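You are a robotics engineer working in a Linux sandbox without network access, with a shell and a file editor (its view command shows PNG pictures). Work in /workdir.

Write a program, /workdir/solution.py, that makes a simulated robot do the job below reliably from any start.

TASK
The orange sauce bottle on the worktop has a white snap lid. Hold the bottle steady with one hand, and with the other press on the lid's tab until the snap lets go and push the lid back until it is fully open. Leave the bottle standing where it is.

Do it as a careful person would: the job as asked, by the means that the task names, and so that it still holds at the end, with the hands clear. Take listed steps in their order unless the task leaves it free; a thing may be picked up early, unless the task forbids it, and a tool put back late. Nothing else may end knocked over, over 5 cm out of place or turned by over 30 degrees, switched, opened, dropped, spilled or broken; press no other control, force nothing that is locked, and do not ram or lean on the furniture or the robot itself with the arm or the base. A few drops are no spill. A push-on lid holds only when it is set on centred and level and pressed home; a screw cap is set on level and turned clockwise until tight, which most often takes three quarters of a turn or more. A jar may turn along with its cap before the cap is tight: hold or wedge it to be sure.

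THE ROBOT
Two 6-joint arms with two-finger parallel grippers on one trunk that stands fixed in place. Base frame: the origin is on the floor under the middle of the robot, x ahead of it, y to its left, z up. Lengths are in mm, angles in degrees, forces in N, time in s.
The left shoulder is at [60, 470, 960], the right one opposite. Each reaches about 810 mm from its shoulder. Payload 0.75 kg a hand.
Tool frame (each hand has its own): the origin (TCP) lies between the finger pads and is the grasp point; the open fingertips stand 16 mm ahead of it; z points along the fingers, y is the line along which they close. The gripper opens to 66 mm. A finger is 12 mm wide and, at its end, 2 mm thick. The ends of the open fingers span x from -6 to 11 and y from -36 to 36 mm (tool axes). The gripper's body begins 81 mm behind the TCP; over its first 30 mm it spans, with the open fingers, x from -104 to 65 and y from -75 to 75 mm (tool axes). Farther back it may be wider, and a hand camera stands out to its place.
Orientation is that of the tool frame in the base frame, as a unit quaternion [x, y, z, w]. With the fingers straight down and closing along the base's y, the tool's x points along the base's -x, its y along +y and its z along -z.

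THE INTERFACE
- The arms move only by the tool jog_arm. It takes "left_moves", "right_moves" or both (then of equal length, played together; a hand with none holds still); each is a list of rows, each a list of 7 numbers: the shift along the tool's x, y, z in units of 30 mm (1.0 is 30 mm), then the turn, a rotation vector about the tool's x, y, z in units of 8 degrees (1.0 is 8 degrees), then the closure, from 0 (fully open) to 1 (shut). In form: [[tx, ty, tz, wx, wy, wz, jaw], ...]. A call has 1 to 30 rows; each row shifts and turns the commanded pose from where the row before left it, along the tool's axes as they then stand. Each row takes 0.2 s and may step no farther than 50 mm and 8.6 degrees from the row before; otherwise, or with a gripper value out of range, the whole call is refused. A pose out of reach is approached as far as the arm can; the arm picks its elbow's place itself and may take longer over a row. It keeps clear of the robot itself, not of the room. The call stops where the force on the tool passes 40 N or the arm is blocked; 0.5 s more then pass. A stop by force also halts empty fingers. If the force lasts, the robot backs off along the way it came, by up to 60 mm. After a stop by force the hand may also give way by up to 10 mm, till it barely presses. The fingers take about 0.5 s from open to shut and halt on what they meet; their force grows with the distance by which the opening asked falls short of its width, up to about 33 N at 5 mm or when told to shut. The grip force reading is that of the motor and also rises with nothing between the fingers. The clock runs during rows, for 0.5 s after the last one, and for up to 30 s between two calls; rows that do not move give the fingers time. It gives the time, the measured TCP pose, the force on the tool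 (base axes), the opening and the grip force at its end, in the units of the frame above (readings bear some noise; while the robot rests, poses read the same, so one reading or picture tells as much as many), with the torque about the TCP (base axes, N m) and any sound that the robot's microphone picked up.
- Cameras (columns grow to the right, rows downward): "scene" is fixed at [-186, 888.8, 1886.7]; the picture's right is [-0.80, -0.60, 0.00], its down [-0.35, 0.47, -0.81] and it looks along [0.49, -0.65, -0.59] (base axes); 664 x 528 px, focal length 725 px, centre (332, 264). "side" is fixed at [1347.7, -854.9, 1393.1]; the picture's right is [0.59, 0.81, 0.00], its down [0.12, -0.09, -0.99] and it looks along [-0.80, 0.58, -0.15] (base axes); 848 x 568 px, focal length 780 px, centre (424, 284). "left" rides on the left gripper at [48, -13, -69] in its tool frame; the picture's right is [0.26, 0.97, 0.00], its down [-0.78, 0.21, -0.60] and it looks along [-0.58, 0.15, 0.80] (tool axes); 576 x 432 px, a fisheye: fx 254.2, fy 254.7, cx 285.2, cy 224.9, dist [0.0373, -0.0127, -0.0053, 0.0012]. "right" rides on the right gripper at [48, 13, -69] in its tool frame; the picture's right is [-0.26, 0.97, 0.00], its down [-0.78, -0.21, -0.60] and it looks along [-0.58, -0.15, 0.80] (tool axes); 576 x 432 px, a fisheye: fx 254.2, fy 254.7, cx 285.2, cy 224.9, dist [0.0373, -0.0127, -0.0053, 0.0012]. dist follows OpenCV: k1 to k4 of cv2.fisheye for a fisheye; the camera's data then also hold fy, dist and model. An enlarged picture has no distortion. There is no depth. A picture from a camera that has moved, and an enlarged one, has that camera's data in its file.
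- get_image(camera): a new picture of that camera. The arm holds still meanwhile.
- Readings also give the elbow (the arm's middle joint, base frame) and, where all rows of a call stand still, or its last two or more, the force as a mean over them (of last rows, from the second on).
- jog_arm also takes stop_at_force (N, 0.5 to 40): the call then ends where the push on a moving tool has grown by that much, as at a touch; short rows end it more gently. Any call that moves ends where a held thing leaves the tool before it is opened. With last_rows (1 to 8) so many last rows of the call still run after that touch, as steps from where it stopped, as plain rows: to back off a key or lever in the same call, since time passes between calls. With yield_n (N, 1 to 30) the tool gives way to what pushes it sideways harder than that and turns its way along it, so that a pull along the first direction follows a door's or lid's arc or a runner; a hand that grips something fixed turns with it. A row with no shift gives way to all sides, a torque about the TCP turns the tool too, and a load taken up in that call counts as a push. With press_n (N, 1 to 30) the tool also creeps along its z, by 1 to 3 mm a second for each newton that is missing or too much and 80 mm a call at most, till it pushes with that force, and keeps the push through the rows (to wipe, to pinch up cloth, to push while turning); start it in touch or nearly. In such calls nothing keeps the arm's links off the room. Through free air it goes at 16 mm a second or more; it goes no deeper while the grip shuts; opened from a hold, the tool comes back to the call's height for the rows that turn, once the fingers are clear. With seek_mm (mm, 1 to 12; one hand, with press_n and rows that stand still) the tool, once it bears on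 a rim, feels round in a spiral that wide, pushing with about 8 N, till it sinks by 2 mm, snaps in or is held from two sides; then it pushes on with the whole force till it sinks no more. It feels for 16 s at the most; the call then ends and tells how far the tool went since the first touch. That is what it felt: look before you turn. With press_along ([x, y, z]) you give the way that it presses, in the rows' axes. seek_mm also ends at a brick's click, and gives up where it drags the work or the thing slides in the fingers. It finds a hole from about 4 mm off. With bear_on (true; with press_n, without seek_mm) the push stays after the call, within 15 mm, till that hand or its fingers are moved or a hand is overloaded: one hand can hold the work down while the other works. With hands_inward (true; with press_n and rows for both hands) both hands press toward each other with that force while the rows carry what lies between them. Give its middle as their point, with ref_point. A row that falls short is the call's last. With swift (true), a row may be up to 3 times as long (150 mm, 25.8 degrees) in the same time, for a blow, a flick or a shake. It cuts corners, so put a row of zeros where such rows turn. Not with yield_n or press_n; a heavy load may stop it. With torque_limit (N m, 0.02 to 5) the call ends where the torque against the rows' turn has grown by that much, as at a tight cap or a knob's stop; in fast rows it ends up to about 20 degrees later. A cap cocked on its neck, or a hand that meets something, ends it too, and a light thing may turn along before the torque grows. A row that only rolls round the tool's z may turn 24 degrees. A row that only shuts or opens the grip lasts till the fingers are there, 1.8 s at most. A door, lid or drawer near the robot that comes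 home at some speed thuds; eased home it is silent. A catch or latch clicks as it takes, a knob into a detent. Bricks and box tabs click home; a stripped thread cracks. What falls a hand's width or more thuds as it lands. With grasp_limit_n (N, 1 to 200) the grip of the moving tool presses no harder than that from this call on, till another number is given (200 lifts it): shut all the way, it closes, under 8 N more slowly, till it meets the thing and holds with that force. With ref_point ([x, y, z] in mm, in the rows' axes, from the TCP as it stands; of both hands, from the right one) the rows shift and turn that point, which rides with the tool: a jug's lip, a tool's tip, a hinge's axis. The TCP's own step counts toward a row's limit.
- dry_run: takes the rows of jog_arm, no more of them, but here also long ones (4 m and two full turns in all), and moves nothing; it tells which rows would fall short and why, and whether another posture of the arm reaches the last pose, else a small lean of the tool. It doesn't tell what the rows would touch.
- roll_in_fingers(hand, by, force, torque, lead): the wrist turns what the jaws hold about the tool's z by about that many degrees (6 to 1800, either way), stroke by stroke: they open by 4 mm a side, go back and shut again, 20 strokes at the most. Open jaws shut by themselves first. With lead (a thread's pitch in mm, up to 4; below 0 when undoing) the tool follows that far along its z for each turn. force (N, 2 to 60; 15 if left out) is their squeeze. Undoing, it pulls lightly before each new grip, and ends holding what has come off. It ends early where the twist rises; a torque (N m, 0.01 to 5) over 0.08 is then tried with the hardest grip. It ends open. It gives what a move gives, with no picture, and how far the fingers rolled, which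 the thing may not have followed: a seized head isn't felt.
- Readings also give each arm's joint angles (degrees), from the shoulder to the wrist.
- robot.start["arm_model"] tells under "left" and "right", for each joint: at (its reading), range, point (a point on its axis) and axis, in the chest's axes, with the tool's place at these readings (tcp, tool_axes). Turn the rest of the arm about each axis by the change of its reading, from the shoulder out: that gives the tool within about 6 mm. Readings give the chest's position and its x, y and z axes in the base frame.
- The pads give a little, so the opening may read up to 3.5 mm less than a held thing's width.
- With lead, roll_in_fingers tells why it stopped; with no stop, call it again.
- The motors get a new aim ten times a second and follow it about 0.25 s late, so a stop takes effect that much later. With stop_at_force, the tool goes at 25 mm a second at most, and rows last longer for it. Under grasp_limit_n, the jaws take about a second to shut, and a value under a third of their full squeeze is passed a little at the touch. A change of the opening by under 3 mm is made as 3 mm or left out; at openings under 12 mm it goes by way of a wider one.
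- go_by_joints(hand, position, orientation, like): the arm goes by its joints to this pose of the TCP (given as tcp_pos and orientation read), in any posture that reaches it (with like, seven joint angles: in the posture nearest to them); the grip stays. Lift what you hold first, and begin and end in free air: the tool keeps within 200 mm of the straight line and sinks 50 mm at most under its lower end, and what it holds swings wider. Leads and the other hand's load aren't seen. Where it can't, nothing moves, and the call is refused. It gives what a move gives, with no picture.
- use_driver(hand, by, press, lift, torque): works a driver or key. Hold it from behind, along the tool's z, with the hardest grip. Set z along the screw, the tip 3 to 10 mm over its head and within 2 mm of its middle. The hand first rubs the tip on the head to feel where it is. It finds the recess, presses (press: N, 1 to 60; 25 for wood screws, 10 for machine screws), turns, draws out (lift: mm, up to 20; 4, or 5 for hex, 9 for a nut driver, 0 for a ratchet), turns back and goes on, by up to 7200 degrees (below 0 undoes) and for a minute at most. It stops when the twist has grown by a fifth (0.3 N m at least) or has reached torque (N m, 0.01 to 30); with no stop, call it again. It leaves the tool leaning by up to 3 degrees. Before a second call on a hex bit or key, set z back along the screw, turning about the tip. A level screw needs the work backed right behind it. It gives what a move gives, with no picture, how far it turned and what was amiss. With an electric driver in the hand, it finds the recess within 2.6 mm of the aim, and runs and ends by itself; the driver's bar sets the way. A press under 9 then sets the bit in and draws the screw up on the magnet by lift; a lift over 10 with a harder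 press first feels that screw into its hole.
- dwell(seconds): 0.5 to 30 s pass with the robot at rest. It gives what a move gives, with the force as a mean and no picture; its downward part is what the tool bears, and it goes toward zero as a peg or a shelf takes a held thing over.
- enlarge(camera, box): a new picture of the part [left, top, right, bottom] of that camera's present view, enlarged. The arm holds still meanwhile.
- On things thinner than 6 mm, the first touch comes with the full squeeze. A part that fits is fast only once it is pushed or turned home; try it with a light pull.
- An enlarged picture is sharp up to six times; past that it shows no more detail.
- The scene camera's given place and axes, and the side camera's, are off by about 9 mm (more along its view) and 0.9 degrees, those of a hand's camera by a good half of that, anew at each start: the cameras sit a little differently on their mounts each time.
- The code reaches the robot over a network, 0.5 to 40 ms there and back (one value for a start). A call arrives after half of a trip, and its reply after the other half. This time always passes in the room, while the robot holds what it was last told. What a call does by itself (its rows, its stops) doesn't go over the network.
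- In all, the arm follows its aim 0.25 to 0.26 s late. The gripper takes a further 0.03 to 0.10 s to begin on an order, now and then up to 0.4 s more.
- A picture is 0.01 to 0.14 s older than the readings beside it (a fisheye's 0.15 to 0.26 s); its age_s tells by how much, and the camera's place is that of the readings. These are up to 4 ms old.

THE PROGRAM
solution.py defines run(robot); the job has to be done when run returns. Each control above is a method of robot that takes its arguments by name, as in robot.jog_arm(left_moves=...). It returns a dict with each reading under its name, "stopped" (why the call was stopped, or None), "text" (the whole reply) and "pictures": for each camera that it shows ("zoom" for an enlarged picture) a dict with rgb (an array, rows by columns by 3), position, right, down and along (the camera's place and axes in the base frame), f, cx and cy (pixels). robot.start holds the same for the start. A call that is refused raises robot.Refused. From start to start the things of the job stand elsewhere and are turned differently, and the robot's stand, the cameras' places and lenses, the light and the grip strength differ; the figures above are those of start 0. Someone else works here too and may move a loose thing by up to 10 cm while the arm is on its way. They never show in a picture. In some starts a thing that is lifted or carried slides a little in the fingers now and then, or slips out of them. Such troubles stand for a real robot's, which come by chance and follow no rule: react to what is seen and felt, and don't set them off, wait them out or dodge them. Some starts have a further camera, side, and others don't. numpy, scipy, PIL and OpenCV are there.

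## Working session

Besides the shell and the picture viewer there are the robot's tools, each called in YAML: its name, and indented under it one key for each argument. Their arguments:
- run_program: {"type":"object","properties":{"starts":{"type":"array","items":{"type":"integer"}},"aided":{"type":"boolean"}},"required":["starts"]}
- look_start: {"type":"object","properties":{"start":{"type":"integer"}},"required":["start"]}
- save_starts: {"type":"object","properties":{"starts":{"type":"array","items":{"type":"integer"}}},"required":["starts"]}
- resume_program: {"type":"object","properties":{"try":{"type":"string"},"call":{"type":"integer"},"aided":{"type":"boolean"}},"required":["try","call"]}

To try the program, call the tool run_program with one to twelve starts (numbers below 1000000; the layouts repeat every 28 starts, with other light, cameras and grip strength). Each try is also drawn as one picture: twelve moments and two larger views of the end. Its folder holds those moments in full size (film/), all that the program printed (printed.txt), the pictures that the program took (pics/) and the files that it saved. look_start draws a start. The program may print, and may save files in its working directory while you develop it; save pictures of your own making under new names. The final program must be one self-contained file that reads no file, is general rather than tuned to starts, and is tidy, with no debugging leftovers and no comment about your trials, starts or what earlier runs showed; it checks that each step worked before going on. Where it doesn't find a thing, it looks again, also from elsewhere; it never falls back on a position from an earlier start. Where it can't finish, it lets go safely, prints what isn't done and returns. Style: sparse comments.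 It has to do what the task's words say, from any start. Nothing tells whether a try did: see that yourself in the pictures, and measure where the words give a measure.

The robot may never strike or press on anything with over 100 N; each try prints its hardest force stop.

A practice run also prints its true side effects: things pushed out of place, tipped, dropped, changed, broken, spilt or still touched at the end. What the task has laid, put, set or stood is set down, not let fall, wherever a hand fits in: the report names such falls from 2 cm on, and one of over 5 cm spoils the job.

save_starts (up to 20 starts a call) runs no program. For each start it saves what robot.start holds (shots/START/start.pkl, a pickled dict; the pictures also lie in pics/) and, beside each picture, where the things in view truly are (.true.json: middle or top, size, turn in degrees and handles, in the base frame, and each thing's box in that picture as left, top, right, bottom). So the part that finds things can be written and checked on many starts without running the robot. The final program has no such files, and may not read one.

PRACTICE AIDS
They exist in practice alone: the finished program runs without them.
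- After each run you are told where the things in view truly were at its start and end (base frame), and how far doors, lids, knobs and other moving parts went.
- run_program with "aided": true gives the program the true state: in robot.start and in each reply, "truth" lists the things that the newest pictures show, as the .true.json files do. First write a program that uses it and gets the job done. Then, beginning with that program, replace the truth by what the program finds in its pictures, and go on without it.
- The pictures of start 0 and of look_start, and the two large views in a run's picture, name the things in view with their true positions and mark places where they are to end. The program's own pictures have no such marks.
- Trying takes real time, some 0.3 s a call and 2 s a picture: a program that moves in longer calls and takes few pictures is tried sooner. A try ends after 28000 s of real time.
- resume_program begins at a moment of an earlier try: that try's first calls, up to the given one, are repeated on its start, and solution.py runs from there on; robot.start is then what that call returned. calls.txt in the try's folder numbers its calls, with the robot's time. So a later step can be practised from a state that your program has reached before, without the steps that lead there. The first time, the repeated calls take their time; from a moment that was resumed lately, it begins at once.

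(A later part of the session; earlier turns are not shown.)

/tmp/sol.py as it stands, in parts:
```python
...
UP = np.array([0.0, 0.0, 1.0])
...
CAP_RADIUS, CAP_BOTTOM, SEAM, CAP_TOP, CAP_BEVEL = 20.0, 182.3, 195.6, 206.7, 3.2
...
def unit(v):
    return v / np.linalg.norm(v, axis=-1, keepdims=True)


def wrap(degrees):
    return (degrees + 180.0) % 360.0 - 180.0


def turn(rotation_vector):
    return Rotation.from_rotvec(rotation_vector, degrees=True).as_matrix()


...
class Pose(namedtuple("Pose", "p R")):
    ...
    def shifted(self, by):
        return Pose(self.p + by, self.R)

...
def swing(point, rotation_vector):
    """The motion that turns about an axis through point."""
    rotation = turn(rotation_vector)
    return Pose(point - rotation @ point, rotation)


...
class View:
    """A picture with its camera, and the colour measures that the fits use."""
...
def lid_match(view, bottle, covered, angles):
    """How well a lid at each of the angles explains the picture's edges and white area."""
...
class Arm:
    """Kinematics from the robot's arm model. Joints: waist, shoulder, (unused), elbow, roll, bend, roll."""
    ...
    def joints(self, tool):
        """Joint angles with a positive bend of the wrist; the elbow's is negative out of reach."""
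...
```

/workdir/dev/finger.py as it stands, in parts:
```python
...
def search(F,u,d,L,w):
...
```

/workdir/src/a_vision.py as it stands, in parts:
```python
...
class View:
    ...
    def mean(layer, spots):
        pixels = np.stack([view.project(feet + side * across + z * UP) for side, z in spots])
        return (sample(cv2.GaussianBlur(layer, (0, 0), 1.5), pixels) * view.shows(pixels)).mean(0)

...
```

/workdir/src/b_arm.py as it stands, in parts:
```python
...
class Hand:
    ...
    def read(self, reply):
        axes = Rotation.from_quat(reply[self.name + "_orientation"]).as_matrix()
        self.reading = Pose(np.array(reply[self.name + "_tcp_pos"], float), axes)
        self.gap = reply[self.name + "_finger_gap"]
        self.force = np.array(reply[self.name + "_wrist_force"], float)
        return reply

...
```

View /tmp/m.png

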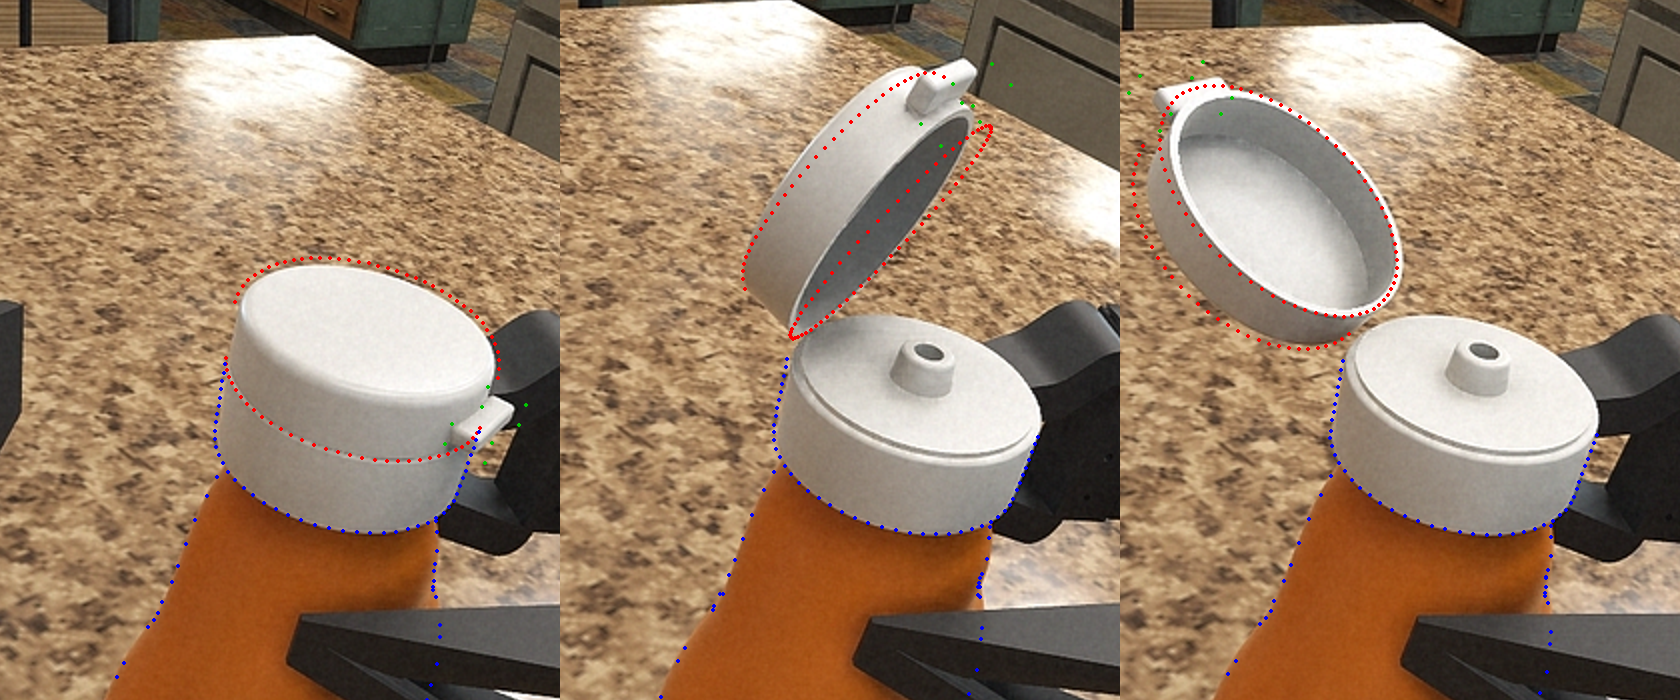

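```bash
cd /workdir && grep -n "TROUBLE\|TEXT" runs/020_start45/trace.txt | cut -c1-260; n=$(grep -n "TEXT" runs/020_start45/trace.txt | head -1 | cut -d: -f1); grep -n "force on the tool passed" runs/020_start45/trace.txt | head -1 | cut -d: -f1 | while read n; do sed -n "$((n-42)),$((n+14))p" runs/020_start45/trace.txt | cut -c1-170; done
```

```text
195:[180 185.7] TROUBLE in open_lid the lid does not open fully
196:[180 185.7] TROUBLE in attempt the lid does not open fully
313:[294 302.7]    TEXT jog_arm ['stops so far: 1, the hardest at 41 N', 'stopped in row 3 (left hand): the force on the tool passed its limit at 41 N (the readings are from after the stop) (hand on the other arm); the commanded pose is now the measured one']
314:[294 302.7] TROUBLE in jog the left hand was stopped: stopped in row 3 (left hand): the force on the tool passed its limit at 41 N (the readings are from after the stop) (hand on the other arm); the commanded pose is now the measured one
315:[294 302.7] TROUBLE in lift_tab the left hand was stopped: stopped in row 3 (left hand): the force on the tool passed its limit at 41 N (the readings are from after the stop) (hand on the other arm); the commanded pose is now the measured one
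316:[294 302.7] TROUBLE in open_lid the left hand was stopped: stopped in row 3 (left hand): the force on the tool passed its limit at 41 N (the readings are from after the stop) (hand on the other arm); the commanded pose is now the measured one
317:[294 302.7] TROUBLE in attempt the left hand was stopped: stopped in row 3 (left hand): the force on the tool passed its limit at 41 N (the readings are from after the stop) (hand on the other arm); the commanded pose is now the measured one
318:[295 304.0]    TEXT jog_arm ['stops so far: 1, the hardest at 41 N']
320:[296 306.0]    TEXT jog_arm ['stops so far: 1, the hardest at 41 N']
322:[297 307.7]    TEXT jog_arm ['stops so far: 1, the hardest at 41 N']
324:[298 309.5]    TEXT jog_arm ['stops so far: 1, the hardest at 41 N']
326:[299 310.4]    TEXT jog_arm ['stops so far: 1, the hardest at 41 N']
328:[300 312.0]    TEXT jog_arm ['stops so far: 1, the hardest at 41 N']
330:[301 313.1]    TEXT jog_arm ['stops so far: 1, the hardest at 41 N']
332:[302 314.3]    TEXT jog_arm ['stops so far: 1, the hardest at 41 N']
334:[303 315.6]    TEXT jog_arm ['stops so far: 1, the hardest at 41 N']
336:[304 317.2]    TEXT jog_arm ['stops so far: 1, the hardest at 41 N']
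338:[305 319.7]    TEXT jog_arm ['stops so far: 1, the hardest at 41 N']
342:[306 321.0]    TEXT jog_arm ['stops so far: 1, the hardest at 41 N']
349:[312 324.6]    TEXT jog_arm ['stops so far: 1, the hardest at 41 N']
352:[315 326.7]    TEXT jog_arm ['stops so far: 1, the hardest at 41 N']
356:[318 329.5]    TEXT jog_arm ['stops so far: 1, the hardest at 41 N']
359:[320 331.4]    TEXT jog_arm ['stops so far: 1, the hardest at 41 N']
362:[322 332.8]    TEXT jog_arm ['stops so far: 1, the hardest at 41 N']
365:[324 334.2]    TEXT jog_arm ['stops so far: 1, the hardest at 41 N']
367:[325 335.6]    TEXT jog_arm ['stops so far: 1, the hardest at 41 N']
370:[327 337.2]    TEXT jog_arm ['stops so far: 1, the hardest at 41 N']
372:[328 339.4]    TEXT jog_arm ['stops so far: 1, the hardest at 41 N']
377:[331 341.5]    TEXT jog_arm ['stops so far: 1, the hardest at 41 N']
384:[334 342.7]    TEXT jog_arm ['stops so far: 1, the hardest at 41 N']
385:[335 343.6]    TEXT jog_arm ['stops so far: 1, the hardest at 41 N']
386:[336 344.6]    TEXT jog_arm ['stops so far: 1, the hardest at 41 N']
387:[337 345.5]    TEXT jog_arm ['stops so far: 1, the hardest at 41 N']
388:[338 346.5]    TEXT jog_arm ['stops so far: 1, the hardest at 41 N']
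390:[339 348.0]    TEXT jog_arm ['stops so far: 1, the hardest at 41 N']
392:[340 349.4]    TEXT jog_arm ['stops so far: 1, the hardest at 41 N']
394:[341 350.7]    TEXT jog_arm ['stops so far: 1, the hardest at 41 N']
396:[342 352.1]    TEXT jog_arm ['stops so far: 1, the hardest at 41 N']
398:[343 353.6]    TEXT jog_arm ['stops so far: 1, the hardest at 41 N']
400:[344 356.2]    TEXT jog_arm ['stops so far: 1, the hardest at 41 N']
403:[345 357.4]    TEXT jog_arm ['stops so far: 1, the hardest at 41 N']
410:[348 359.6]    TEXT jog_arm ['stops so far: 1, the hardest at 41 N']
415:[349 361.3]    TEXT jog_arm ['stops so far: 1, the hardest at 41 N']
418:[350 363.1]    TEXT jog_arm ['stops so far: 1, the hardest at 41 N']
[254 261.7]   jog l tip [ 29.2   1.9 188.7] err [ 1.2  0.1 -0.9] F [-15.2   8.2   0.7] lag [-0.1 -0.3 -0.8]  LNone
[255 261.7]  track q 0.35 0.46 moved [-0.5  0.5 -1.2] turn [1.6 0.8 0. ]
[256 263.1]   jog l tip [ 24.4   3.1 190.4] err [3.4 1.4 0.7] F [-15.6  10.1  -1.6] lag [-0.3 -0.1 -0.8]  LNone
[257 264.3]   jog l tip [ 23.    3.9 189.7] err [2.  2.1 0.1] F [-13.9   8.5  -0.4] lag [-0.3 -0.2 -0.8]  LNone
[258 265.4]   jog l tip [ 23.2   4.4 188.2] err [ 2.   2.4 -1.2] F [-2.9 -2.1 -4.6] lag [-0.3 -1.7 -0.1]  LNone
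[259 266.6]   jog l tip [ 22.4   4.4 189.9] err [1.3 2.6 0.4] F [ 9.6 -9.4 -3. ] lag [-0.3 -2.3  0.2]  LNone
[260 266.6]  track q 0.20 0.32 moved [ 3.9 -1.8  2.7] turn [-1.5 -0.5  0.1]
[261 267.8]   jog l tip [ 22.4   5.4 193.6] err [ 1.6  2.4 -2.5] F [-1.8 -1.5 -8.2] lag [-0.3 -2.6 -0.9]  LNone
[262 267.8]  track q 0.15 0.25 moved [-4.3  7.1 -7.5] turn [ 1.2 -0.9  0.2]
[263 269.1]   jog l tip [ 22.5   2.8 200.1] err [ 1.9 -0.1  0. ] F [ -5.1  -0.5 -10. ] lag [-0.3 -2.2 -1.1]  LNone
[264 270.2]   jog l tip [ 21.6   4.1 205.6] err [ 0.9  1.2 -0.5] F [ -8.1   0.4 -11.1] lag [-0.3 -2.3 -0.8]  LNone
[265 271.7]   jog l tip [  5.7  -4.5 220.8] err [-9.2 -8.3  3.6] F [ 1.4 -0.6 -8.3] lag [-0.1 -2.2 -0.8]  LNone
[266 272.8]   jog l tip [ 14.6   3.2 221. ] err [-0.6 -0.7  3.7] F [ 5.6 -2.1  3.6] lag [ 0.1 -0.4  0.2]  LNone
[267 274.0]   jog l tip [  9.    2.8 227.2] err [ 0.7 -1.1  3.9] F [-15.7   8.6  -1.5] lag [-0.2 -0.3 -0.8]  LNone
[268 275.1]   jog l tip [  0.4   4.4 226.7] err [-0.4  0.4 -0.1] F [-16.    8.2  -1.6] lag [-0.1 -0.3 -0.8]  LNone
[268 275.1] == lift_tab   LNone
[269 276.5]   jog l tip [ 15.2   5.5 228.7] err [-0.2  1.1 -3.9] F [18.8 -9.7 -0.6] lag [ 0.1 -2.2 -0.1]  LNone
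[270 278.4]   jog l tip [ 26.3 -55.5 228.3] err [-0.6 -0.4  2.2] F [16.7 -9.6  0.5] lag [-0.1 -2.2 -0.1]  LNone
[271 280.2]   grip l tip [ 25.7 -56.1 228.7] F [14.7 -8.3 -2.1] gap 66.0  LNone
[272 280.2]  track q 0.80 0.79 moved [8.2 2.3 1.6] turn [-1.5 -0.4  0.4]
[273 280.2]  lid 148.0 peak 0.53 margin 0.31
[273 280.2] == inspect seen 0.0  LNone
[274 282.2]   grip l tip [ 17.1 -57.6 228.9] F [12.9 -5.7 -1.6] gap 0.0  LNone
[275 284.3]   jog l tip [ 43.1   0.7 187.6] err [ 1.1 -1.2 -1.8] F [-6.6  5.   2.8] lag [ 0.1 -0.3 -0.1]  LNone
[276 284.3]  track q 0.33 0.39 moved [-16.9   8.8  -6.7] turn [-0.8  2.  -0.6]
[277 285.8]   jog l tip [ 44.7   3.7 197.8] err [2.6 2.  7.8] F [-15.5  10.7   0.8] lag [-0.1 -0.3 -0.8]  LNone
[278 286.9]   jog l tip [ 44.4   3.6 197.5] err [2.2 2.  7.5] F [ 3.1 -5.2  8.8] lag [-0.3 -0.2  0.3]  LNone
[279 288.1]   jog l tip [ 44.7   3.6 197.3] err [2.5 1.9 7.4] F [ 5.  -7.3 10.8] lag [-0.3 -0.   0.3]  LNone
[280 289.2]   jog l tip [ 44.6   2.3 196.4] err [2.6 0.6 6.6] F [ 5.8 -7.  14.6] lag [-0.3  0.4  0.3]  LNone
[281 289.2]  track q 0.00 0.41 moved [ 8.4 -8.   4. ] turn [ 0.3  0.1 -0.4]
[282 290.5]   jog l tip [ 44.5   1.9 196.2] err [2.4 0.1 6.4] F [ 7.6 -8.7 17.3] lag [-0.3  0.4  0.2]  LNone
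[283 291.7]   jog l tip [ 44.5   2.  196. ] err [2.5 0.2 6.2] F [-0.3 -6.3 18.4] lag [-0.3  0.4 -0.3]  LNone
[284 292.8]   jog l tip [ 44.3   2.1 196. ] err [2.3 0.3 6.2] F [-17.3   4.7  16.5] lag [-0.3  0.4 -0.8]  LNone
[285 294.0]   jog l tip [ 44.2   2.1 196. ] err [2.1 0.4 6.2] F [-18.4   3.5  18.3] lag [-0.3  0.4 -0.7]  LNone
[286 294.0]  track q 0.00 0.44 moved [ 8.4 -7.5  4.2] turn [ 0.4  0.4 -0.4]
[287 295.5]   jog l tip [ 34.6   3.2 196.6] err [6.3 1.4 6.8] F [-28.4  11.8  18. ] lag [-0.1 -0.3 -0.8]  LNone
[288 296.7]   jog l tip [ 31.3   3.1 196.6] err [3.2 1.3 6.8] F [-30.3  12.9  20.6] lag [-0.3  0.1 -0.7]  LNone
[289 297.8]   jog l tip [ 30.1   2.4 196.7] err [2.1 0.8 6.8] F [-19.6   3.7  25.7] lag [-0.3  0.4  0. ]  LNone
[290 299.0]   jog l tip [ 30.3   2.5 196.4] err [2.2 0.8 6.5] F [-17.8  -1.1  29.8] lag [-0.3  0.4  0.2]  LNone
[291 299.0]  track q 0.25 0.35 moved [-4.1  6.  -4.6] turn [ 1.9 -0.9 -0.5]
[292 300.2]   jog l tip [ 30.4   2.8 196. ] err [2.3 1.  6.2] F [-14.3  -0.8  32.6] lag [-0.3  0.4  0.3]  LNone
[293 301.4]   jog l tip [ 30.5   2.5 195.2] err [2.4 0.7 5.4] F [-13.8  -3.9  33.7] lag [-0.3  0.4  0.3]  LNone
[294 302.7]    TEXT jog_arm ['stops so far: 1, the hardest at 41 N', 'stopped in row 3 (left hand): the force on the tool passed its limit at 41 N (the readings are from 
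[294 302.7] TROUBLE in jog the left hand was stopped: stopped in row 3 (left hand): the force on the tool passed its limit at 41 N (the readings are from after the stop) 
[294 302.7] TROUBLE in lift_tab the left hand was stopped: stopped in row 3 (left hand): the force on the tool passed its limit at 41 N (the readings are from after the s
[294 302.7] TROUBLE in open_lid the left hand was stopped: stopped in row 3 (left hand): the force on the tool passed its limit at 41 N (the readings are from after the s
[294 302.7] TROUBLE in attempt the left hand was stopped: stopped in row 3 (left hand): the force on the tool passed its limit at 41 N (the readings are from after the st
[295 304.0]    TEXT jog_arm ['stops so far: 1, the hardest at 41 N']
[295 304.0]   jog l tip [ 49.7   1.8 211.1] err [ 5.6  0.9 16.9] F [ 17.  -11.2  -1.3] lag [ 0.1 -2.2 -0.1]  LNone
[296 306.0]    TEXT jog_arm ['stops so far: 1, the hardest at 41 N']
[296 306.0]   jog l tip [ 27.5 -55.1 228.7] err [0.5 0.  2.5] F [16.4 -8.8 -0.2] lag [-0.1 -2.2 -0.1]  LNone
[297 307.7]    TEXT jog_arm ['stops so far: 1, the hardest at 41 N']
[297 307.7]   jog l tip [ 36.5 -75.6 284.4] err [ 0.1 -0.7 -0.3] F [ 2.  -2.4 -5.6] lag [-0.1 -2.2 -0.9]  LNone
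[298 309.5]    TEXT jog_arm ['stops so far: 1, the hardest at 41 N']
[298 309.5]   grip l tip [ 36.4 -75.8 286.1] F [ 4.7 -2.6 -4.3] gap 66.0  LNone
[299 310.4]    TEXT jog_arm ['stops so far: 1, the hardest at 41 N']
[299 310.4]   ease_off r tip [-12.   -6.7 170.3] F [-1.9 -1.6 -8. ] gap 46.7  LNone
```

```bash
cd /workdir && cat > dev/t17.py <<'E'
import sys, glob, pickle
sys.path.insert(0,'/tmp')
from sol import *
from multiprocessing import Pool
A=np.arange(0.0,161,2)
def one(f):
    out=[]
    k=0
    for e in pickle.load(open(f,'rb')):
        if e['tag']=='lid':
            v=View(e['pic'],Pose(*e['cam'])); b=Pose(*e['pose']); c=e['covered'].astype(np.float32)
            ray=unit(b(CAP_BOTTOM*UP)-v.position)
            M=np.array([[lid_match(v,(b@swing(UP,y*UP)).shifted(d*ray),c,A) for d in (-5,0,5)] for y in (-6,0,6)])
            t=e['lid']
            if t is None: t=[0,A[M[1,1].argmax()]][k>0] if not ('start45' in f and k>1) else 150
            out.append((f[5:-8]+':'+str(e['n']),t,M)); k+=1
    return out
if __name__=='__main__':
    R=sum(Pool(2).map(one,sorted(glob.glob('runs/01[5-9]_*/log.pkl')+glob.glob('runs/02*/log.pkl'))),[])
    pickle.dump(R,open('/tmp/lids9.pkl','wb')); print(len(R))
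E
time OMP_NUM_THREADS=1 python3 dev/t17.py; cat > dev/t18.py <<'E'
import pickle,numpy as np
np.set_printoptions(precision=2, suppress=True, linewidth=220)
R=pickle.load(open('/tmp/lids9.pkl','rb')); A=np.arange(0.0,161,2)
T=np.array([r[1] for r in R]); M=np.array([r[2] for r in R]); N=np.array([r[0] for r in R])
for label,S in (('plain',M[:,1,1]),('depth',M[:,1].max(1)),('yaw',M[:,:,1].max(1)),('both',M.max((1,2)))):
    print(label); err=A[S.argmax(1)]-T
    near=np.abs(A-T[:,None])<7; far=np.abs(A-T[:,None])>=16
    mg=np.where(near,S,-9).max(1)-np.where(far,S,-9).max(1)
    for name,s in (('shut',T<20),('mid',(T>=20)&(T<120)),('open',T>=120)):
        print('  ',name,s.sum(),'err',np.sort(err[s])[[0,1,-2,-1]].round(),'sd',err[s].std().round(1),'peak',np.sort(S.max(1)[s])[:5],'margin',np.sort(mg[s])[:4])
    print('   false open',np.sort(S[T<100][:,A>=110].max(1))[-5:], 'false shut',np.sort(S[T>40][:,A<=10].max(1))[-5:])
k=M.reshape(len(M),9,-1).max(2).argmax(1); print(np.bincount(k,minlength=9).reshape(3,3))
print([(n,divmod(int(x),3)) for n,x in zip(N,k) if 'start45' in n])
E
python3 dev/t18.py
```

```text
225
plain
   shut 61 err [0. 0. 4. 4.] sd 1.1 peak [0.19 0.32 0.36 0.47 0.49] margin [0.2  0.25 0.29 0.29]
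   mid 52 err [-2. -2.  1.  1.] sd 0.6 peak [0.34 0.39 0.39 0.41 0.41] margin [0.14 0.16 0.17 0.17]
   open 112 err [-4. -4.  2.  2.] sd 1.5 peak [0.45 0.49 0.49 0.51 0.53] margin [0.19 0.23 0.24 0.25]
   false open [0.34 0.34 0.4  0.41 0.44] false shut [0.24 0.24 0.25 0.25 0.26]
depth
   shut 61 err [0. 0. 4. 4.] sd 1.2 peak [0.5  0.52 0.55 0.57 0.57] margin [0.14 0.14 0.17 0.21]
   mid 52 err [-1. -1.  4.  4.] sd 1.6 peak [0.43 0.44 0.45 0.46 0.46] margin [0.13 0.14 0.19 0.2 ]
   open 112 err [-6. -6.  2.  2.] sd 1.8 peak [0.62 0.62 0.63 0.64 0.66] margin [0.22 0.24 0.25 0.25]
   false open [0.39 0.39 0.4  0.42 0.47] false shut [0.24 0.25 0.25 0.25 0.26]
yaw
   shut 61 err [0. 0. 4. 4.] sd 1.1 peak [0.22 0.34 0.38 0.49 0.5 ] margin [0.14 0.25 0.29 0.3 ]
   mid 52 err [-2. -2.  1.  1.] sd 0.6 peak [0.34 0.39 0.42 0.42 0.43] margin [0.14 0.16 0.18 0.18]
   open 112 err [-4. -4.  6.  6.] sd 2.4 peak [0.56 0.57 0.58 0.58 0.6 ] margin [0.25 0.25 0.26 0.26]
   false open [0.42 0.43 0.46 0.51 0.52] false shut [0.25 0.25 0.25 0.26 0.28]
both
   shut 61 err [0. 0. 4. 4.] sd 1.1 peak [0.51 0.52 0.56 0.57 0.58] margin [0.12 0.13 0.17 0.21]
   mid 52 err [-1. -1.  4.  4.] sd 1.7 peak [0.43 0.45 0.46 0.46 0.47] margin [0.13 0.14 0.19 0.21]
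   open 112 err [-6. -6.  2.  4.] sd 1.9 peak [0.62 0.62 0.63 0.64 0.66] margin [0.22 0.24 0.25 0.25]
   false open [0.44 0.47 0.48 0.52 0.56] false shut [0.25 0.25 0.26 0.27 0.28]
[[  0   9   9]
 [  0  72 107]
 [  0   6  22]]
[(np.str_('020_start45:25'), (1, 2)), (np.str_('020_start45:54'), (1, 2)), (np.str_('020_start45:70'), (1, 2)), (np.str_('020_start45:85'), (1, 2)), (np.str_('020_start45:107'), (1, 2)), (np.str_('020_start45:130'), (1, 2)), (np.str_('020_start45:159'), (1, 2)), (np.str_('020_start45:224'), (0, 2)), (np.str_('020_start45:248'), (1, 2)), (np.str_('020_start45:273'), (1, 2)), (np.str_('020_start45:333'), (1, 2)), (np.str_('020_start45:347'), (1, 2))]
real	1m47.922s
user	3m11.218s
sys	0m3.155s
```

```bash
cd /workdir && cat > dev/t19.py <<'E'
import re,glob,numpy as np
np.set_printoptions(precision=2, suppress=True, linewidth=220)
first=[];later=[];whole=[];fz=[];mv=[]
for f in sorted(glob.glob('runs/01[6-9]_*/trace.txt')+glob.glob('runs/02*/trace.txt')):
    if 'start45' in f and '020' in f: L=open(f).read().split('\n')[:60]
    else: L=open(f).read().split('\n')
    phase=None;k=0;buf=[]
    for l in L:
        if '==' in l:
            name=l.split('==')[1].split()[0]
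            tr=[(float(m[1]),float(m[2]),np.array(m[3].split(),float)) for m in (re.search(r'track q (\S+) (\S+) moved \[(.*?)\]',x) for x in buf) if m]
            F=[np.array(m[1].split(),float) for m in (re.search(r'jog.* F \[(.*?)\]',x) for x in buf) if m]
            if name=='lift_tab' and tr:
                first.append(tr[0][:2]+(f[5:-10],)); later+= [t[:2]+(f[5:-10],) for t in tr[1:]]; mv.append(tr[0][2])
            elif tr: whole+=[t[:2]+(f[5:-10],name) for t in tr]
            if name in('take_hold','lift_tab','inspect','take_position') and F: fz.append((max(x[2] for x in F),f[5:-10],name))
            buf=[]
        else: buf.append(l)
print('first cap',sorted(first,key=lambda t:t[1])[:6]); print('first sum',sorted(first,key=lambda t:t[1]+t[0])[:6])
print('later cap',len(later),sorted(later,key=lambda t:t[1])[:25])
print('whole cap',len(whole),sorted(whole,key=lambda t:t[1])[:10]); print('whole body',sorted(whole,key=lambda t:t[0])[:10])
print(sorted(fz)[-8:]); mv=np.array(mv); print(mv.mean(0),mv.std(0),np.abs(mv).max(0))
E
python3 dev/t19.py
```

```text
first cap [(0.65, 0.72, '020_start45'), (0.75, 0.79, '017_start15'), (0.8, 0.83, '019_start5'), (0.6, 0.86, '016_start15'), (0.6, 0.86, '018_start15'), (0.85, 0.86, '018_start37')]
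first sum [(0.0, 0.96, '017_start2'), (0.1, 0.99, '018_start20'), (0.25, 0.86, '020_start43'), (0.2, 0.92, '020_start44'), (0.15, 0.98, '019_start8'), (0.15, 0.99, '016_start21')]
later cap 252 [(0.3, 0.6, '017_start15'), (0.15, 0.61, '020_start45'), (0.2, 0.64, '020_start45'), (0.15, 0.66, '020_start45'), (0.15, 0.66, '020_start45'), (0.35, 0.73, '017_start15'), (0.2, 0.75, '020_start45'), (0.35, 0.76, '017_start15'), (0.3, 0.76, '020_start45'), (0.2, 0.78, '020_start45'), (0.45, 0.8, '017_start4'), (0.6, 0.8, '020_start51'), (0.55, 0.81, '018_start37'), (0.1, 0.83, '016_start15'), (0.5, 0.83, '017_start4'), (0.65, 0.83, '020_start51'), (0.1, 0.84, '016_start15'), (0.2, 0.84, '016_start15'), (0.15, 0.84, '016_start15'), (0.55, 0.84, '017_start4'), (0.45, 0.84, '017_start4'), (0.2, 0.84, '018_start25'), (0.7, 0.84, '020_start51'), (0.6, 0.84, '020_start51'), (0.6, 0.84, '020_start51')]
whole cap 436 [(0.02, 0.07, '019_start12', 'clear_away'), (0.03, 0.07, '019_start12', 'clear_away'), (0.1, 0.07, '019_start8', 'clear_away'), (0.12, 0.09, '019_start8', 'clear_away'), (0.0, 0.14, '019_start3', 'clear_away'), (0.0, 0.14, '019_start3', 'clear_away'), (0.82, 0.41, '019_start10', 'take_hold'), (0.86, 0.49, '020_start47', 'take_hold'), (0.82, 0.49, '020_start47', 'take_hold'), (0.96, 0.51, '019_start10', 'take_hold')]
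whole body [(0.0, 0.14, '019_start3', 'clear_away'), (0.0, 0.14, '019_start3', 'clear_away'), (0.02, 0.07, '019_start12', 'clear_away'), (0.03, 0.07, '019_start12', 'clear_away'), (0.1, 1.0, '019_start7', 'clear_away'), (0.1, 0.07, '019_start8', 'clear_away'), (0.12, 0.09, '019_start8', 'clear_away'), (0.2, 1.0, '019_start7', 'clear_away'), (0.4, 0.99, '019_start7', 'clear_away'), (0.58, 1.0, '019_start3', 'measure_lid')]
[(np.float64(8.0), '020_start49', 'inspect'), (np.float64(10.3), '017_start15', 'lift_tab'), (np.float64(11.8), '016_start16', 'take_hold'), (np.float64(16.5), '016_start21', 'take_hold'), (np.float64(18.3), '016_start19', 'take_hold'), (np.float64(18.4), '016_start18', 'take_hold'), (np.float64(18.6), '016_start22', 'take_hold'), (np.float64(23.7), '016_start15', 'take_hold')]
[-0.85 -1.41 -1.08] [1.47 2.01 1.52] [7.4 5.4 5. ]
```

```bash
cd /workdir && sed -n '20,100p' runs/020_start47/trace.txt | cut -c1-190
```

```text
[ 22  25.8]   bear_down l tip [  0.1  15.4 169.1] F [ 0.4 -1.5 17.9] gap 41.2  LNone
[ 23  25.8]  track q 0.84 0.63 moved [-0.1  1.8 -0.1] turn [ 0.7  0.  -0.1]
[ 23  25.8] == take_hold gap 41.2 [ -0.6  -1.9 159.8]  LNone
[ 24  25.8]  track q 0.64 1.00 moved [0.6 2.2 0.2] turn [ 0.3 -0.  -0.3]
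[ 25  28.0]   jog r tip [ 55.5  21.7 231.5] err [-1.5 -1.   5.3] F [ 2.4 -0.4  4.2] lag [ 0.1 -0.3 -0.1]  LNone
[ 25  28.0]   grip r tip [ 55.5  21.7 231.5] F [ 2.4 -0.4  4.2] gap 66.0  LNone
[ 26  28.0]  track q 0.70 1.00 moved [-0.5 -0.4 -0.9] turn [-0.2 -0.1 -0.2]
[ 27  28.0]  lid 2.0 peak 0.68 margin 0.42
[ 27  28.0] == inspect seen 2.0  LNone
[ 28  30.1]   grip r tip [ 55.9  22.8 230.3] F [3.2 0.1 4.9] gap 0.0  LNone
[ 29  31.9]   jog r tip [ 42.   -0.1 190.5] err [0.  0.5 0.9] F [2.2 1.3 6.1] lag [ 0.1 -0.3 -0.1]  LNone
[ 30  31.9]  track q 0.60 0.99 moved [ 1.1 -4.6 -4. ] turn [-0.6  0.1  0.2]
[ 31  33.2]   jog r tip [ 29.2  -2.2 189.3] err [ 1.2 -1.4 -0.3] F [-11.2 -12.    0.7] lag [ 0.1 -0.3 -0.8]  LNone
[ 32  33.2]  track q 0.55 0.99 moved [-0.3  0.1  0.2] turn [-0.2 -0.2  0.1]
[ 33  34.5]   jog r tip [ 21.6  -2.6 188. ] err [ 0.5 -1.8 -1.6] F [-13.3 -12.    0.2] lag [-0.2 -0.3 -0.8]  LNone
[ 34  34.5]  track q 0.50 0.99 moved [0.1 0.1 0.5] turn [0.1 0.  0.2]
[ 35  35.8]   jog r tip [ 19.3  -1.5 189.1] err [-1.3  0.7 -5. ] F [-1.4 -1.5 -8.5] lag [-0.3 -2.6 -0.8]  LNone
[ 36  35.8]  track q 0.35 0.99 moved [-0.   0.1  0.8] turn [ 0.  -0.   0.2]
[ 37  37.1]   jog r tip [ 19.1  -1.4 189. ] err [ 0.1 -0.3 -6. ] F [ -1.2  -1.5 -10. ] lag [-0.3 -2.8 -1.1]  LNone
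[ 38  37.1]  track q 0.35 0.99 moved [-0.2  0.3 -0.1] turn [-0.   0.   0.1]
[ 39  38.4]   jog r tip [ 18.4  -1.7 191.3] err [-0.6 -0.5 -4.6] F [  0.2  -1.1 -11.1] lag [-0.3 -3.  -1.1]  LNone
[ 40  38.4]  track q 0.30 0.99 moved [-1.3  0.4  0.7] turn [-0.   0.   0.1]
[ 41  39.7]   jog r tip [ 19.7  -1.8 194.6] err [ 0.6 -0.6 -3.1] F [  1.2  -2.6 -11.7] lag [-0.3 -3.  -1.1]  LNone
[ 42  39.7]  track q 0.25 0.99 moved [-0.2 -0.1  1.2] turn [-0.  0.  0.]
[ 43  41.0]   jog r tip [ 19.3  -1.7 194.6] err [ 0.2 -0.6 -5.4] F [ -1.9  -3.8 -13.7] lag [-0.3 -3.  -1.1]  LNone
[ 44  41.0]  track q 0.25 0.99 moved [-0.1  0.3 -0.8] turn [-0.2  0.2  0.1]
[ 45  42.2]   jog r tip [ 20.3  -2.  208.2] err [ 1.2 -0.8  6. ] F [ 2.7  1.6 -8. ] lag [-0.3 -2.2 -0.8]  LNone
[ 46  43.4]   jog r tip [ 18.2  -5.2 230. ] err [ 3.1 -3.5 12.4] F [-12.4 -12.6  -1.5] lag [-0.3 -2.2 -0.8]  LNone
[ 47  44.6]    TEXT jog_arm ['heard: click']
[ 47  44.6]   jog r tip [ 13.1  -5.3 209.8] err [-1.9 -3.6 -7.3] F [-9.7 -8.1  7.5] lag [-0.3 -0.3  0.1]  LNone
[ 48  45.7]   jog r tip [  6.6  -5.7 211.3] err [ -1.5  -3.9 -11.5] F [-13.7 -12.1   1.9] lag [-0.3 -0.3 -0.8]  LNone
[ 49  46.9]   jog r tip [  6.8  -4.  216.6] err [-1.4 -2.3 -6.5] F [11.9 14.8 -2.2] lag [-0.3 -2.8 -1. ]  LNone
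[ 50  48.0]   jog r tip [  1.   -0.2 221.9] err [ 0.4  1.4 -4.7] F [-22.4 -15.7  -2.5] lag [-0.1 -0.3 -0.8]  LNone
[ 51  49.2]   jog r tip [ -1.6   4.6 229.6] err [-2.1  6.   2.8] F [-13.8 -11.7  -0.6] lag [ 0.2 -0.6 -0.8]  LNone
[ 51  49.2] == lift_tab   LNone
[ 52  50.5]   jog r tip [ 11.    6.6 227.1] err [-2.4  2.  -8.4] F [17.2 15.  -1.3] lag [ 0.2 -2.2 -0.1]  LNone
[ 53  52.4]   jog r tip [ 56.   28.4 227.8] err [-1.   5.6  1.8] F [14.4 13.4 -0.5] lag [-0.1 -2.2 -0.1]  LNone
[ 54  55.0]   grip r tip [ 56.   28.4 227.1] F [2.9 2.7 2.2] gap 65.7  LNone
[ 55  55.0]  track q 0.67 1.00 moved [-0.8  2.9  3. ] turn [ 0.9 -0.3 -1.7]
[ 56  55.0]  lid 0.0 peak 0.65 margin 0.46
[ 56  55.0] == inspect seen 0.0  LNone
[ 57  57.1]   grip r tip [ 56.1  26.5 224. ] F [-1.1 -1.4 -1.2] gap 0.0  LNone
[ 58  58.9]   jog r tip [ 43.2   0.5 196.8] err [1.1 1.3 7.1] F [1.8 1.9 5.3] lag [ 0.1 -0.3 -0.1]  LNone
[ 59  60.1]   jog r tip [ 41.9  -0.4 188.7] err [-0.   0.3 -0.9] F [1.8 1.7 5.8] lag [ 0.  -0.3 -0.3]  LNone
[ 60  60.1]  track q 0.55 0.99 moved [ 1.9 -5.  -4.9] turn [-0.7  0.2  0.2]
[ 61  61.4]   jog r tip [ 30.   -3.1 187.9] err [ 2.  -2.4 -1.7] F [-11.6 -13.4  -0.3] lag [ 0.1 -0.3 -0.8]  LNone
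[ 62  61.4]  track q 0.60 1.00 moved [-0.3  0.1  0. ] turn [-0.2  0.   0.1]
[ 63  62.7]   jog r tip [ 21.1  -3.4 187.8] err [ 0.1 -2.6 -1.8] F [-13.2 -12.3   1. ] lag [-0.3 -0.3 -0.8]  LNone
[ 64  62.7]  track q 0.45 0.99 moved [0.  0.7 0.8] turn [ 0.1 -0.1  0.2]
[ 65  64.0]   jog r tip [ 19.4  -3.4 188.5] err [-1.2 -0.4 -5.1] F [-0.4 -1.  -8.6] lag [-0.3 -2.6 -0.8]  LNone
[ 66  64.0]  track q 0.40 0.99 moved [-0.2  0.1  0.3] turn [-0.   0.   0.1]
[ 67  65.3]   jog r tip [ 18.8  -3.3 190.3] err [-0.2 -0.5 -4.7] F [ -1.3  -1.7 -10.3] lag [-0.3 -2.9 -1.1]  LNone
[ 68  65.3]  track q 0.35 0.99 moved [-0.6  0.2  0.7] turn [-0.   0.1  0. ]
[ 69  66.6]   jog r tip [ 19.8  -3.2 195.8] err [ 0.8 -0.4 -0.7] F [ 0.2 -1.1 -9.5] lag [-0.3 -2.8 -1.1]  LNone
[ 70  66.6]  track q 0.25 1.00 moved [ 0.1  0.3 -0.2] turn [ 0.  -0.2  0.1]
[ 71  67.8]   jog r tip [ 18.9  -3.3 196.7] err [-0.3 -0.3 -5.9] F [ -2.1  -3.3 -10.8] lag [-0.3 -3.  -1.1]  LNone
[ 72  69.0]   jog r tip [ 18.5  -3.2 209. ] err [-0.5 -0.3  6.2] F [ 1.7  0.5 -7.9] lag [-0.3 -2.9 -0.8]  LNone
[ 73  70.2]   jog r tip [ 15.5  -2.6 219.4] err [ 0.4 -1.   2. ] F [ 1.1  1.  -6.4] lag [-0.3 -2.7 -0.8]  LNone
[ 74  71.4]   jog r tip [  9.5  -1.3 225.8] err [1.4 0.4 2.7] F [-15.2 -12.3   0.2] lag [-0.2 -0.3 -0.8]  LNone
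[ 75  72.5]   jog r tip [ -0.1  -1.3 224.3] err [-0.7  0.3 -2.4] F [-14.4 -13.7  -0.6] lag [ 0.2 -0.3 -0.8]  LNone
[ 75  72.5] == lift_tab   LNone
[ 76  73.9]   jog r tip [ 14.2  -1.5 222.6] err [-0.6 -0.2 -7.5] F [16.2 14.7 -1.3] lag [ 0.1 -2.2 -0.1]  LNone
[ 77  75.7]   jog r tip [ 55.8  23.7 228.2] err [-1.3  1.1  2.2] F [14.6 15.1 -0.8] lag [-0.1 -2.2 -0.1]  LNone
[ 78  78.7]   grip r tip [ 56.4  23.7 226.5] F [-1.  -1.3 -1.7] gap 65.5  LNone
[ 79  78.7]  track q 0.68 1.00 moved [-0.9  3.3  3.4] turn [ 0.7 -0.1 -0.8]
[ 80  78.7]  lid 50.0 peak 0.54 margin 0.36
[ 80  78.7] == inspect seen 50.0  LNone
[ 81  80.8]   grip r tip [ 56.4  21.3 224.5] F [1.  0.4 1.4] gap 0.0  LNone
[ 82  82.4]   jog r tip [ 33.8  -3.4 226.3] err [ 3.  -1.8  6.5] F [-11.2 -12.6   0. ] lag [ 0.1 -0.3 -0.8]  LNone
[ 83  83.5]   jog r tip [ 30.7  -2.  218.5] err [ 0.  -0.5 -1.1] F [-10.7 -11.7   0.3] lag [-0.3 -0.3 -1. ]  LNone
[ 84  84.9]   jog r tip [ 12.1  -0.1 219.8] err [-0.5  1.6  0.3] F [-12.7 -13.1  -0.4] lag [-0.1 -0.3 -0.8]  LNone
[ 85  86.1]   jog r tip [  5.9  -0.2 224.4] err [ 0.7  1.4 -0.4] F [-10.6 -11.1  -1. ] lag [ 0.2 -0.3 -0.8]  LNone
[ 86  87.2]   jog r tip [ -2.9  -1.2 227.9] err [-0.4  0.4  0.2] F [-13.9 -14.5   0.1] lag [ 0.2 -0.3 -0.8]  LNone
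[ 87  88.4]   jog r tip [ -9.8  -2.2 229.4] err [-0.2 -0.5 -0.4] F [-14.3 -11.4   0.1] lag [ 0.2 -0.3 -0.8]  LNone
[ 88  89.5]   jog r tip [-16.8  -0.7 231. ] err [-0.1  0.9 -0.7] F [-15.3 -12.3  -0.5] lag [-0.1 -0.3 -0.8]  LNone
[ 89  90.7]   jog r tip [-24.4  -0.2 232.2] err [-0.3  1.3  0.4] F [-15.9 -13.3  -1.1] lag [ 0.2 -0.3 -0.8]  LNone
[ 90  92.0]   jog r tip [-33.   -2.  230.5] err [-1.2 -0.3 -0.3] F [-11.8  -8.9   1.1] lag [ 0.2 -0.3 -0.8]  LNone
[ 91  93.2]   jog r tip [-38.2  -2.2 227.8] err [ 1.3 -0.5 -0.3] F [-16.1 -15.4   1. ] lag [ 0.1 -0.3 -0.8]  LNone
[ 92  94.3]   jog r tip [-46.4  -1.9 227.6] err [-0.  -0.3  4.1] F [-18.1 -13.7   0.3] lag [-0.1 -0.3 -0.8]  LNone
[ 93  95.5]   jog r tip [-47.2  -1.3 225.7] err [0.2 0.6 3.1] F [0.3 1.4 6.5] lag [-0.1 -0.3  0.3]  LNone
[ 94  96.7]   jog r tip [-47.1  -1.7 224.7] err [ 1.1 -0.3  3.8] F [6.2 3.5 7.4] lag [-0.1  0.  -0.1]  LNone
```

```bash
cd /workdir && python3 - <<'E'
import sys,pickle,numpy as np
sys.path.insert(0,'/tmp')
from sol import *
np.set_printoptions(precision=1,suppress=True,linewidth=200)
L=pickle.load(open('runs/020_start47/log.pkl','rb')); st=L[0]['reply']; name='right'
arm=Arm(st,name); cmd=None
for e in L:
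    if e['tag']!='call': continue
    a,r=e['args'],e['reply']
    if e['name']=='go_by_joints':
        if a['hand']!=name: continue
        cmd=Pose(np.array(a['position']),Rotation.from_quat(a['orientation']).as_matrix())
    elif name+'_moves' in a:
        for row in a[name+'_moves']: cmd=cmd@Pose(30*np.array(row[:3]),turn(8*np.array(row[3:6])))
    else: continue
    tool=Pose(np.array(r[name+'_tcp_pos']),Rotation.from_quat(r[name+'_orientation']).as_matrix())
    if 29<=e['n']<=51 or 63<=e['n']<=75: print(e['n'],'q',arm.joints(tool)[[0,1,3,4,5,6]],'lag',wrap(arm.joints(cmd)-arm.joints(tool))[[0,1,3,4,5,6]],'cmd-tool',cmd.p-tool.p)
E
python3 - <<'E'
import re,glob,numpy as np
for f in sorted(glob.glob('/workdir/runs/01[89]_*/trace.txt')+glob.glob('/workdir/runs/02*/trace.txt')):
    L=open(f).read().split('\n')
    for i,l in enumerate(L):
        if '== lift_tab' in l:
            j=i-1;out=[]
            while 'track' not in L[j]:
                m=re.search(r'tip \[(.*?)\] err \[(.*?)\]',L[j])
                if m: t=np.array(m[1].split(),float); e=np.array(m[2].split(),float); out.append(f'({t[0]:.0f},{t[2]:.0f}){e[2]:+.0f}')
                j-=1
            print(f[14:-10],' '.join(out[::-1])); 
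            if 'start45' in f: break
E
```

```text
29 q [ 43.   24.   87.5 131.4  27.9  46.7] lag [ 0.1 -0.3 -0.  -0.4  0.5  0.3] cmd-tool [-2.6  0.9  4.7]
31 q [ 43.5  26.5  84.  129.1  27.   48.7] lag [ 0.1 -0.2 -1.  -0.   0.3 -0. ] cmd-tool [-0.7  2.3 10.5]
33 q [ 43.4  28.2  81.6 127.5  27.   50. ] lag [-0.1 -0.4 -1.  -0.4 -0.4  0.5] cmd-tool [ 2.3 -0.6 11.2]
35 q [ 43.4  28.3  80.6 125.4  25.7  52.1] lag [-0.1 -2.6 -0.8 -0.   0.2  0.3] cmd-tool [-3.6 -4.3 37.4]
37 q [ 43.3  28.2  80.2 123.1  25.3  54.5] lag [ 0.  -2.9 -0.9  0.7  0.  -0.3] cmd-tool [-4.1 -4.4 42.5]
39 q [ 43.3  28.1  79.6 121.1  24.7  56.5] lag [-0.  -3.2 -0.9  0.9  0.2 -0.4] cmd-tool [-5.1 -5.3 46.2]
41 q [ 43.3  27.8  79.1 119.4  24.3  58.4] lag [ 0.  -3.3 -1.   0.8  0.1 -0.3] cmd-tool [-5.6 -5.3 48.1]
43 q [ 43.3  27.8  78.6 117.2  23.6  60.7] lag [-0.  -3.6 -1.1  1.2  0.3 -0.6] cmd-tool [-6.3 -6.  52.8]
45 q [ 43.2  27.   77.8 115.4  23.3  62.8] lag [ 0.  -3.2 -0.9  1.   0.1 -0.5] cmd-tool [-6.  -5.8 46.2]
46 q [43.3 26.4 72.5 94.1 21.8 84.9] lag [-0.2 -0.4 -0.8  0.4 -0.2 -0.3] cmd-tool [ 2.7 -2.3 12.1]
47 q [43.3 28.1 72.4 93.9 21.7 84.9] lag [-0.5  0.7  0.  -0.1 -0.4  0. ] cmd-tool [ 7.  -3.1 -9.2]
48 q [43.3 29.4 69.5 88.1 21.6 90.3] lag [-0.8 -0.1 -1.1  0.1 -0.5  0.4] cmd-tool [ 9.6 -6.2  9.7]
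49 q [43.3 29.2 69.6 90.  21.4 89. ] lag [-1.  -2.5 -1.3 -1.5 -0.4  1.9] cmd-tool [  5.5 -13.2  38.6]
50 q [42.9 30.2 66.5 83.8 21.6 95.6] lag [-0.9 -0.1 -1.7 -1.3 -0.3  1.6] cmd-tool [10.4 -7.1 14.4]
51 q [42.7 30.4 65.1 81.9 21.3 97.7] lag [-0.3 -0.3 -0.8  0.8 -0.  -0.7] cmd-tool [ 2.2 -2.2 12.1]
63 q [ 43.9  28.1  81.4 128.2  25.4  49.8] lag [-0.2 -0.3 -1.1 -0.2 -0.4  0.4] cmd-tool [ 3.2 -0.8 11.1]
65 q [ 43.9  28.1  80.6 126.2  24.4  51.9] lag [-0.2 -2.6 -0.9  0.2  0.1  0.2] cmd-tool [-2.  -5.1 37.4]
67 q [ 43.9  28.1  80.  124.4  23.9  53.7] lag [-0.2 -2.9 -0.9  0.2 -0.   0.2] cmd-tool [-2.9 -5.7 41.2]
69 q [ 43.9  27.6  79.6 122.8  23.5  55.6] lag [-0.1 -2.8 -1.  -0.  -0.1  0.4] cmd-tool [-3.  -5.5 41. ]
71 q [ 43.9  27.6  79.1 121.1  22.8  57.3] lag [-0.2 -3.1 -1.2 -0.2  0.1  0.7] cmd-tool [-3.9 -6.1 46.2]
72 q [ 43.9  27.1  77.9 118.5  22.3  60.2] lag [-0.2 -3.  -0.6  0.3  0.2  0.1] cmd-tool [-4.4 -6.9 40. ]
73 q [43.7 26.8 73.7 97.7 20.  81.3] lag [-0.3 -2.8 -0.7 -0.9  0.3  0.9] cmd-tool [-3.8 -7.8 38.1]
74 q [43.5 27.9 70.4 90.4 20.1 88.3] lag [-0.3 -0.1 -0.8 -0.2  0.1  0.4] cmd-tool [ 2.3 -1.5  8.1]
75 q [43.5 30.  67.1 86.7 20.1 92.7] lag [ 0.1 -0.4 -0.8 -0.6  0.1  0.7] cmd-tool [-1.2  0.6 10.5]
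018_start15 (20,212)+10 (17,218)+0 (10,226)+2 (0,226)-0
018_start19 (21,198)+3 (20,198)-5 (19,205)+0 (16,223)+6 (16,221)+4 (11,229)+6 (8,221)-2 (-0,224)-2
018_start20 (20,216)+13 (26,216)-0 (23,214)+6 (22,208)-0 (14,215)-3 (8,223)-0 (1,229)+2
018_start24 (20,197)-1 (20,197)-6 (19,197)-6 (20,216)+12 (25,217)+2 (24,212)+4 (22,207)-1 (16,215)-2 (9,227)+4 (0,226)-0
018_start25 (21,216)+14 (26,215)-2 (24,215)+6 (23,208)-0 (16,215)-2 (8,224)+1 (1,227)+0
018_start27 (20,206)+4 (17,225)+8 (16,224)+7 (9,226)+3 (-1,223)-4
018_start29 (22,219)+15 (26,218)-1 (25,213)+5 (23,209)+1 (14,218)+1 (9,223)-0 (-0,226)-1
018_start37 (20,219)+15 (24,216)-3 (22,208)-0 (13,216)-1 (8,224)+1 (1,228)+2
019_start10 (19,198)-3 (19,207)+3 (13,220)+2 (6,224)+1 (1,226)-1
019_start12 (15,214)+12 (19,223)+9 (24,205)-0 (16,207)-10 (16,217)-0 (8,224)+1 (1,226)-0
019_start14 (18,199)-2 (18,208)+3 (12,218)+1 (16,221)+4 (10,231)+8 (6,224)+0 (0,228)+1
019_start3 (23,218)+15 (27,217)-2 (23,211)+2 (15,216)-1 (9,224)+1 (-0,227)-0
019_start5 (21,197)+0 (20,197)-6 (20,198)-5 (19,215)+11 (24,215)+0 (23,210)+3 (23,206)-1 (14,214)-3 (8,225)+2 (1,226)-1
019_start6 (19,197)+0 (18,197)-6 (19,197)-6 (18,216)+12 (22,217)+2 (22,210)+3 (22,208)+0 (14,215)-2 (9,224)+0 (0,228)+1
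019_start7 (21,215)+13 (27,216)+1 (24,212)+4 (22,206)-2 (15,216)-1 (9,223)+0 (1,231)+4 (1,227)-0
019_start8 (20,212)+10 (14,222)+4 (15,216)-1 (10,221)-2 (1,228)+1
020_start40 (22,197)-4 (19,215)+12 (23,225)+10 (21,208)+1 (20,210)-8 (20,210)-7 (2,226)+3 (8,230)+7 (-1,227)+0
020_start42 (18,197)+0 (18,198)-5 (18,198)-6 (18,198)-5 (20,219)+14 (26,218)-1 (23,218)+9 (23,208)-0 (14,216)-1 (8,222)-1 (1,228)+1
020_start43 (20,216)+14 (25,216)-1 (24,214)+5 (23,208)-0 (15,216)-1 (9,227)+4 (2,226)-1
020_start44 (19,197)-2 (19,198)-6 (18,213)+9 (13,219)+2 (8,224)+0 (0,225)-2
020_start45 (21,220)+18 (27,221)+1 (23,211)+3 (22,210)+1 (16,214)-3 (9,225)+2 (2,226)-0
020_start46 (20,197)-4 (20,197)-6 (18,213)+10 (21,218)+5 (22,205)-0 (14,216)-2 (8,222)-1 (1,227)+0
020_start47 (20,208)+6 (18,230)+12 (13,210)-7 (7,211)-12 (7,217)-6 (1,222)-5 (-2,230)+3
020_start47 (19,197)-6 (18,209)+6 (16,219)+2 (10,226)+3 (-0,224)-2
020_start48 (20,197)-5 (19,199)-3 (19,215)+9 (23,214)-0 (21,210)+3 (21,204)-2 (23,208)+2 (16,216)-2 (9,225)+2 (1,228)+1
020_start49 (20,198)-1 (19,198)-6 (18,198)-6 (20,219)+14 (25,218)-1 (22,212)+3 (22,209)+0 (14,216)-1 (9,225)+2 (0,227)-0
020_start50 (20,214)+10 (24,214)+1 (23,210)+4 (23,205)-1 (16,207)-10 (14,224)+7 (8,229)+5 (7,222)-2 (1,228)+1
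020_start51 (19,214)+11 (24,213)-0 (23,210)+5 (22,205)-1 (14,214)-3 (9,228)+5 (8,222)-1 (1,228)+2
```

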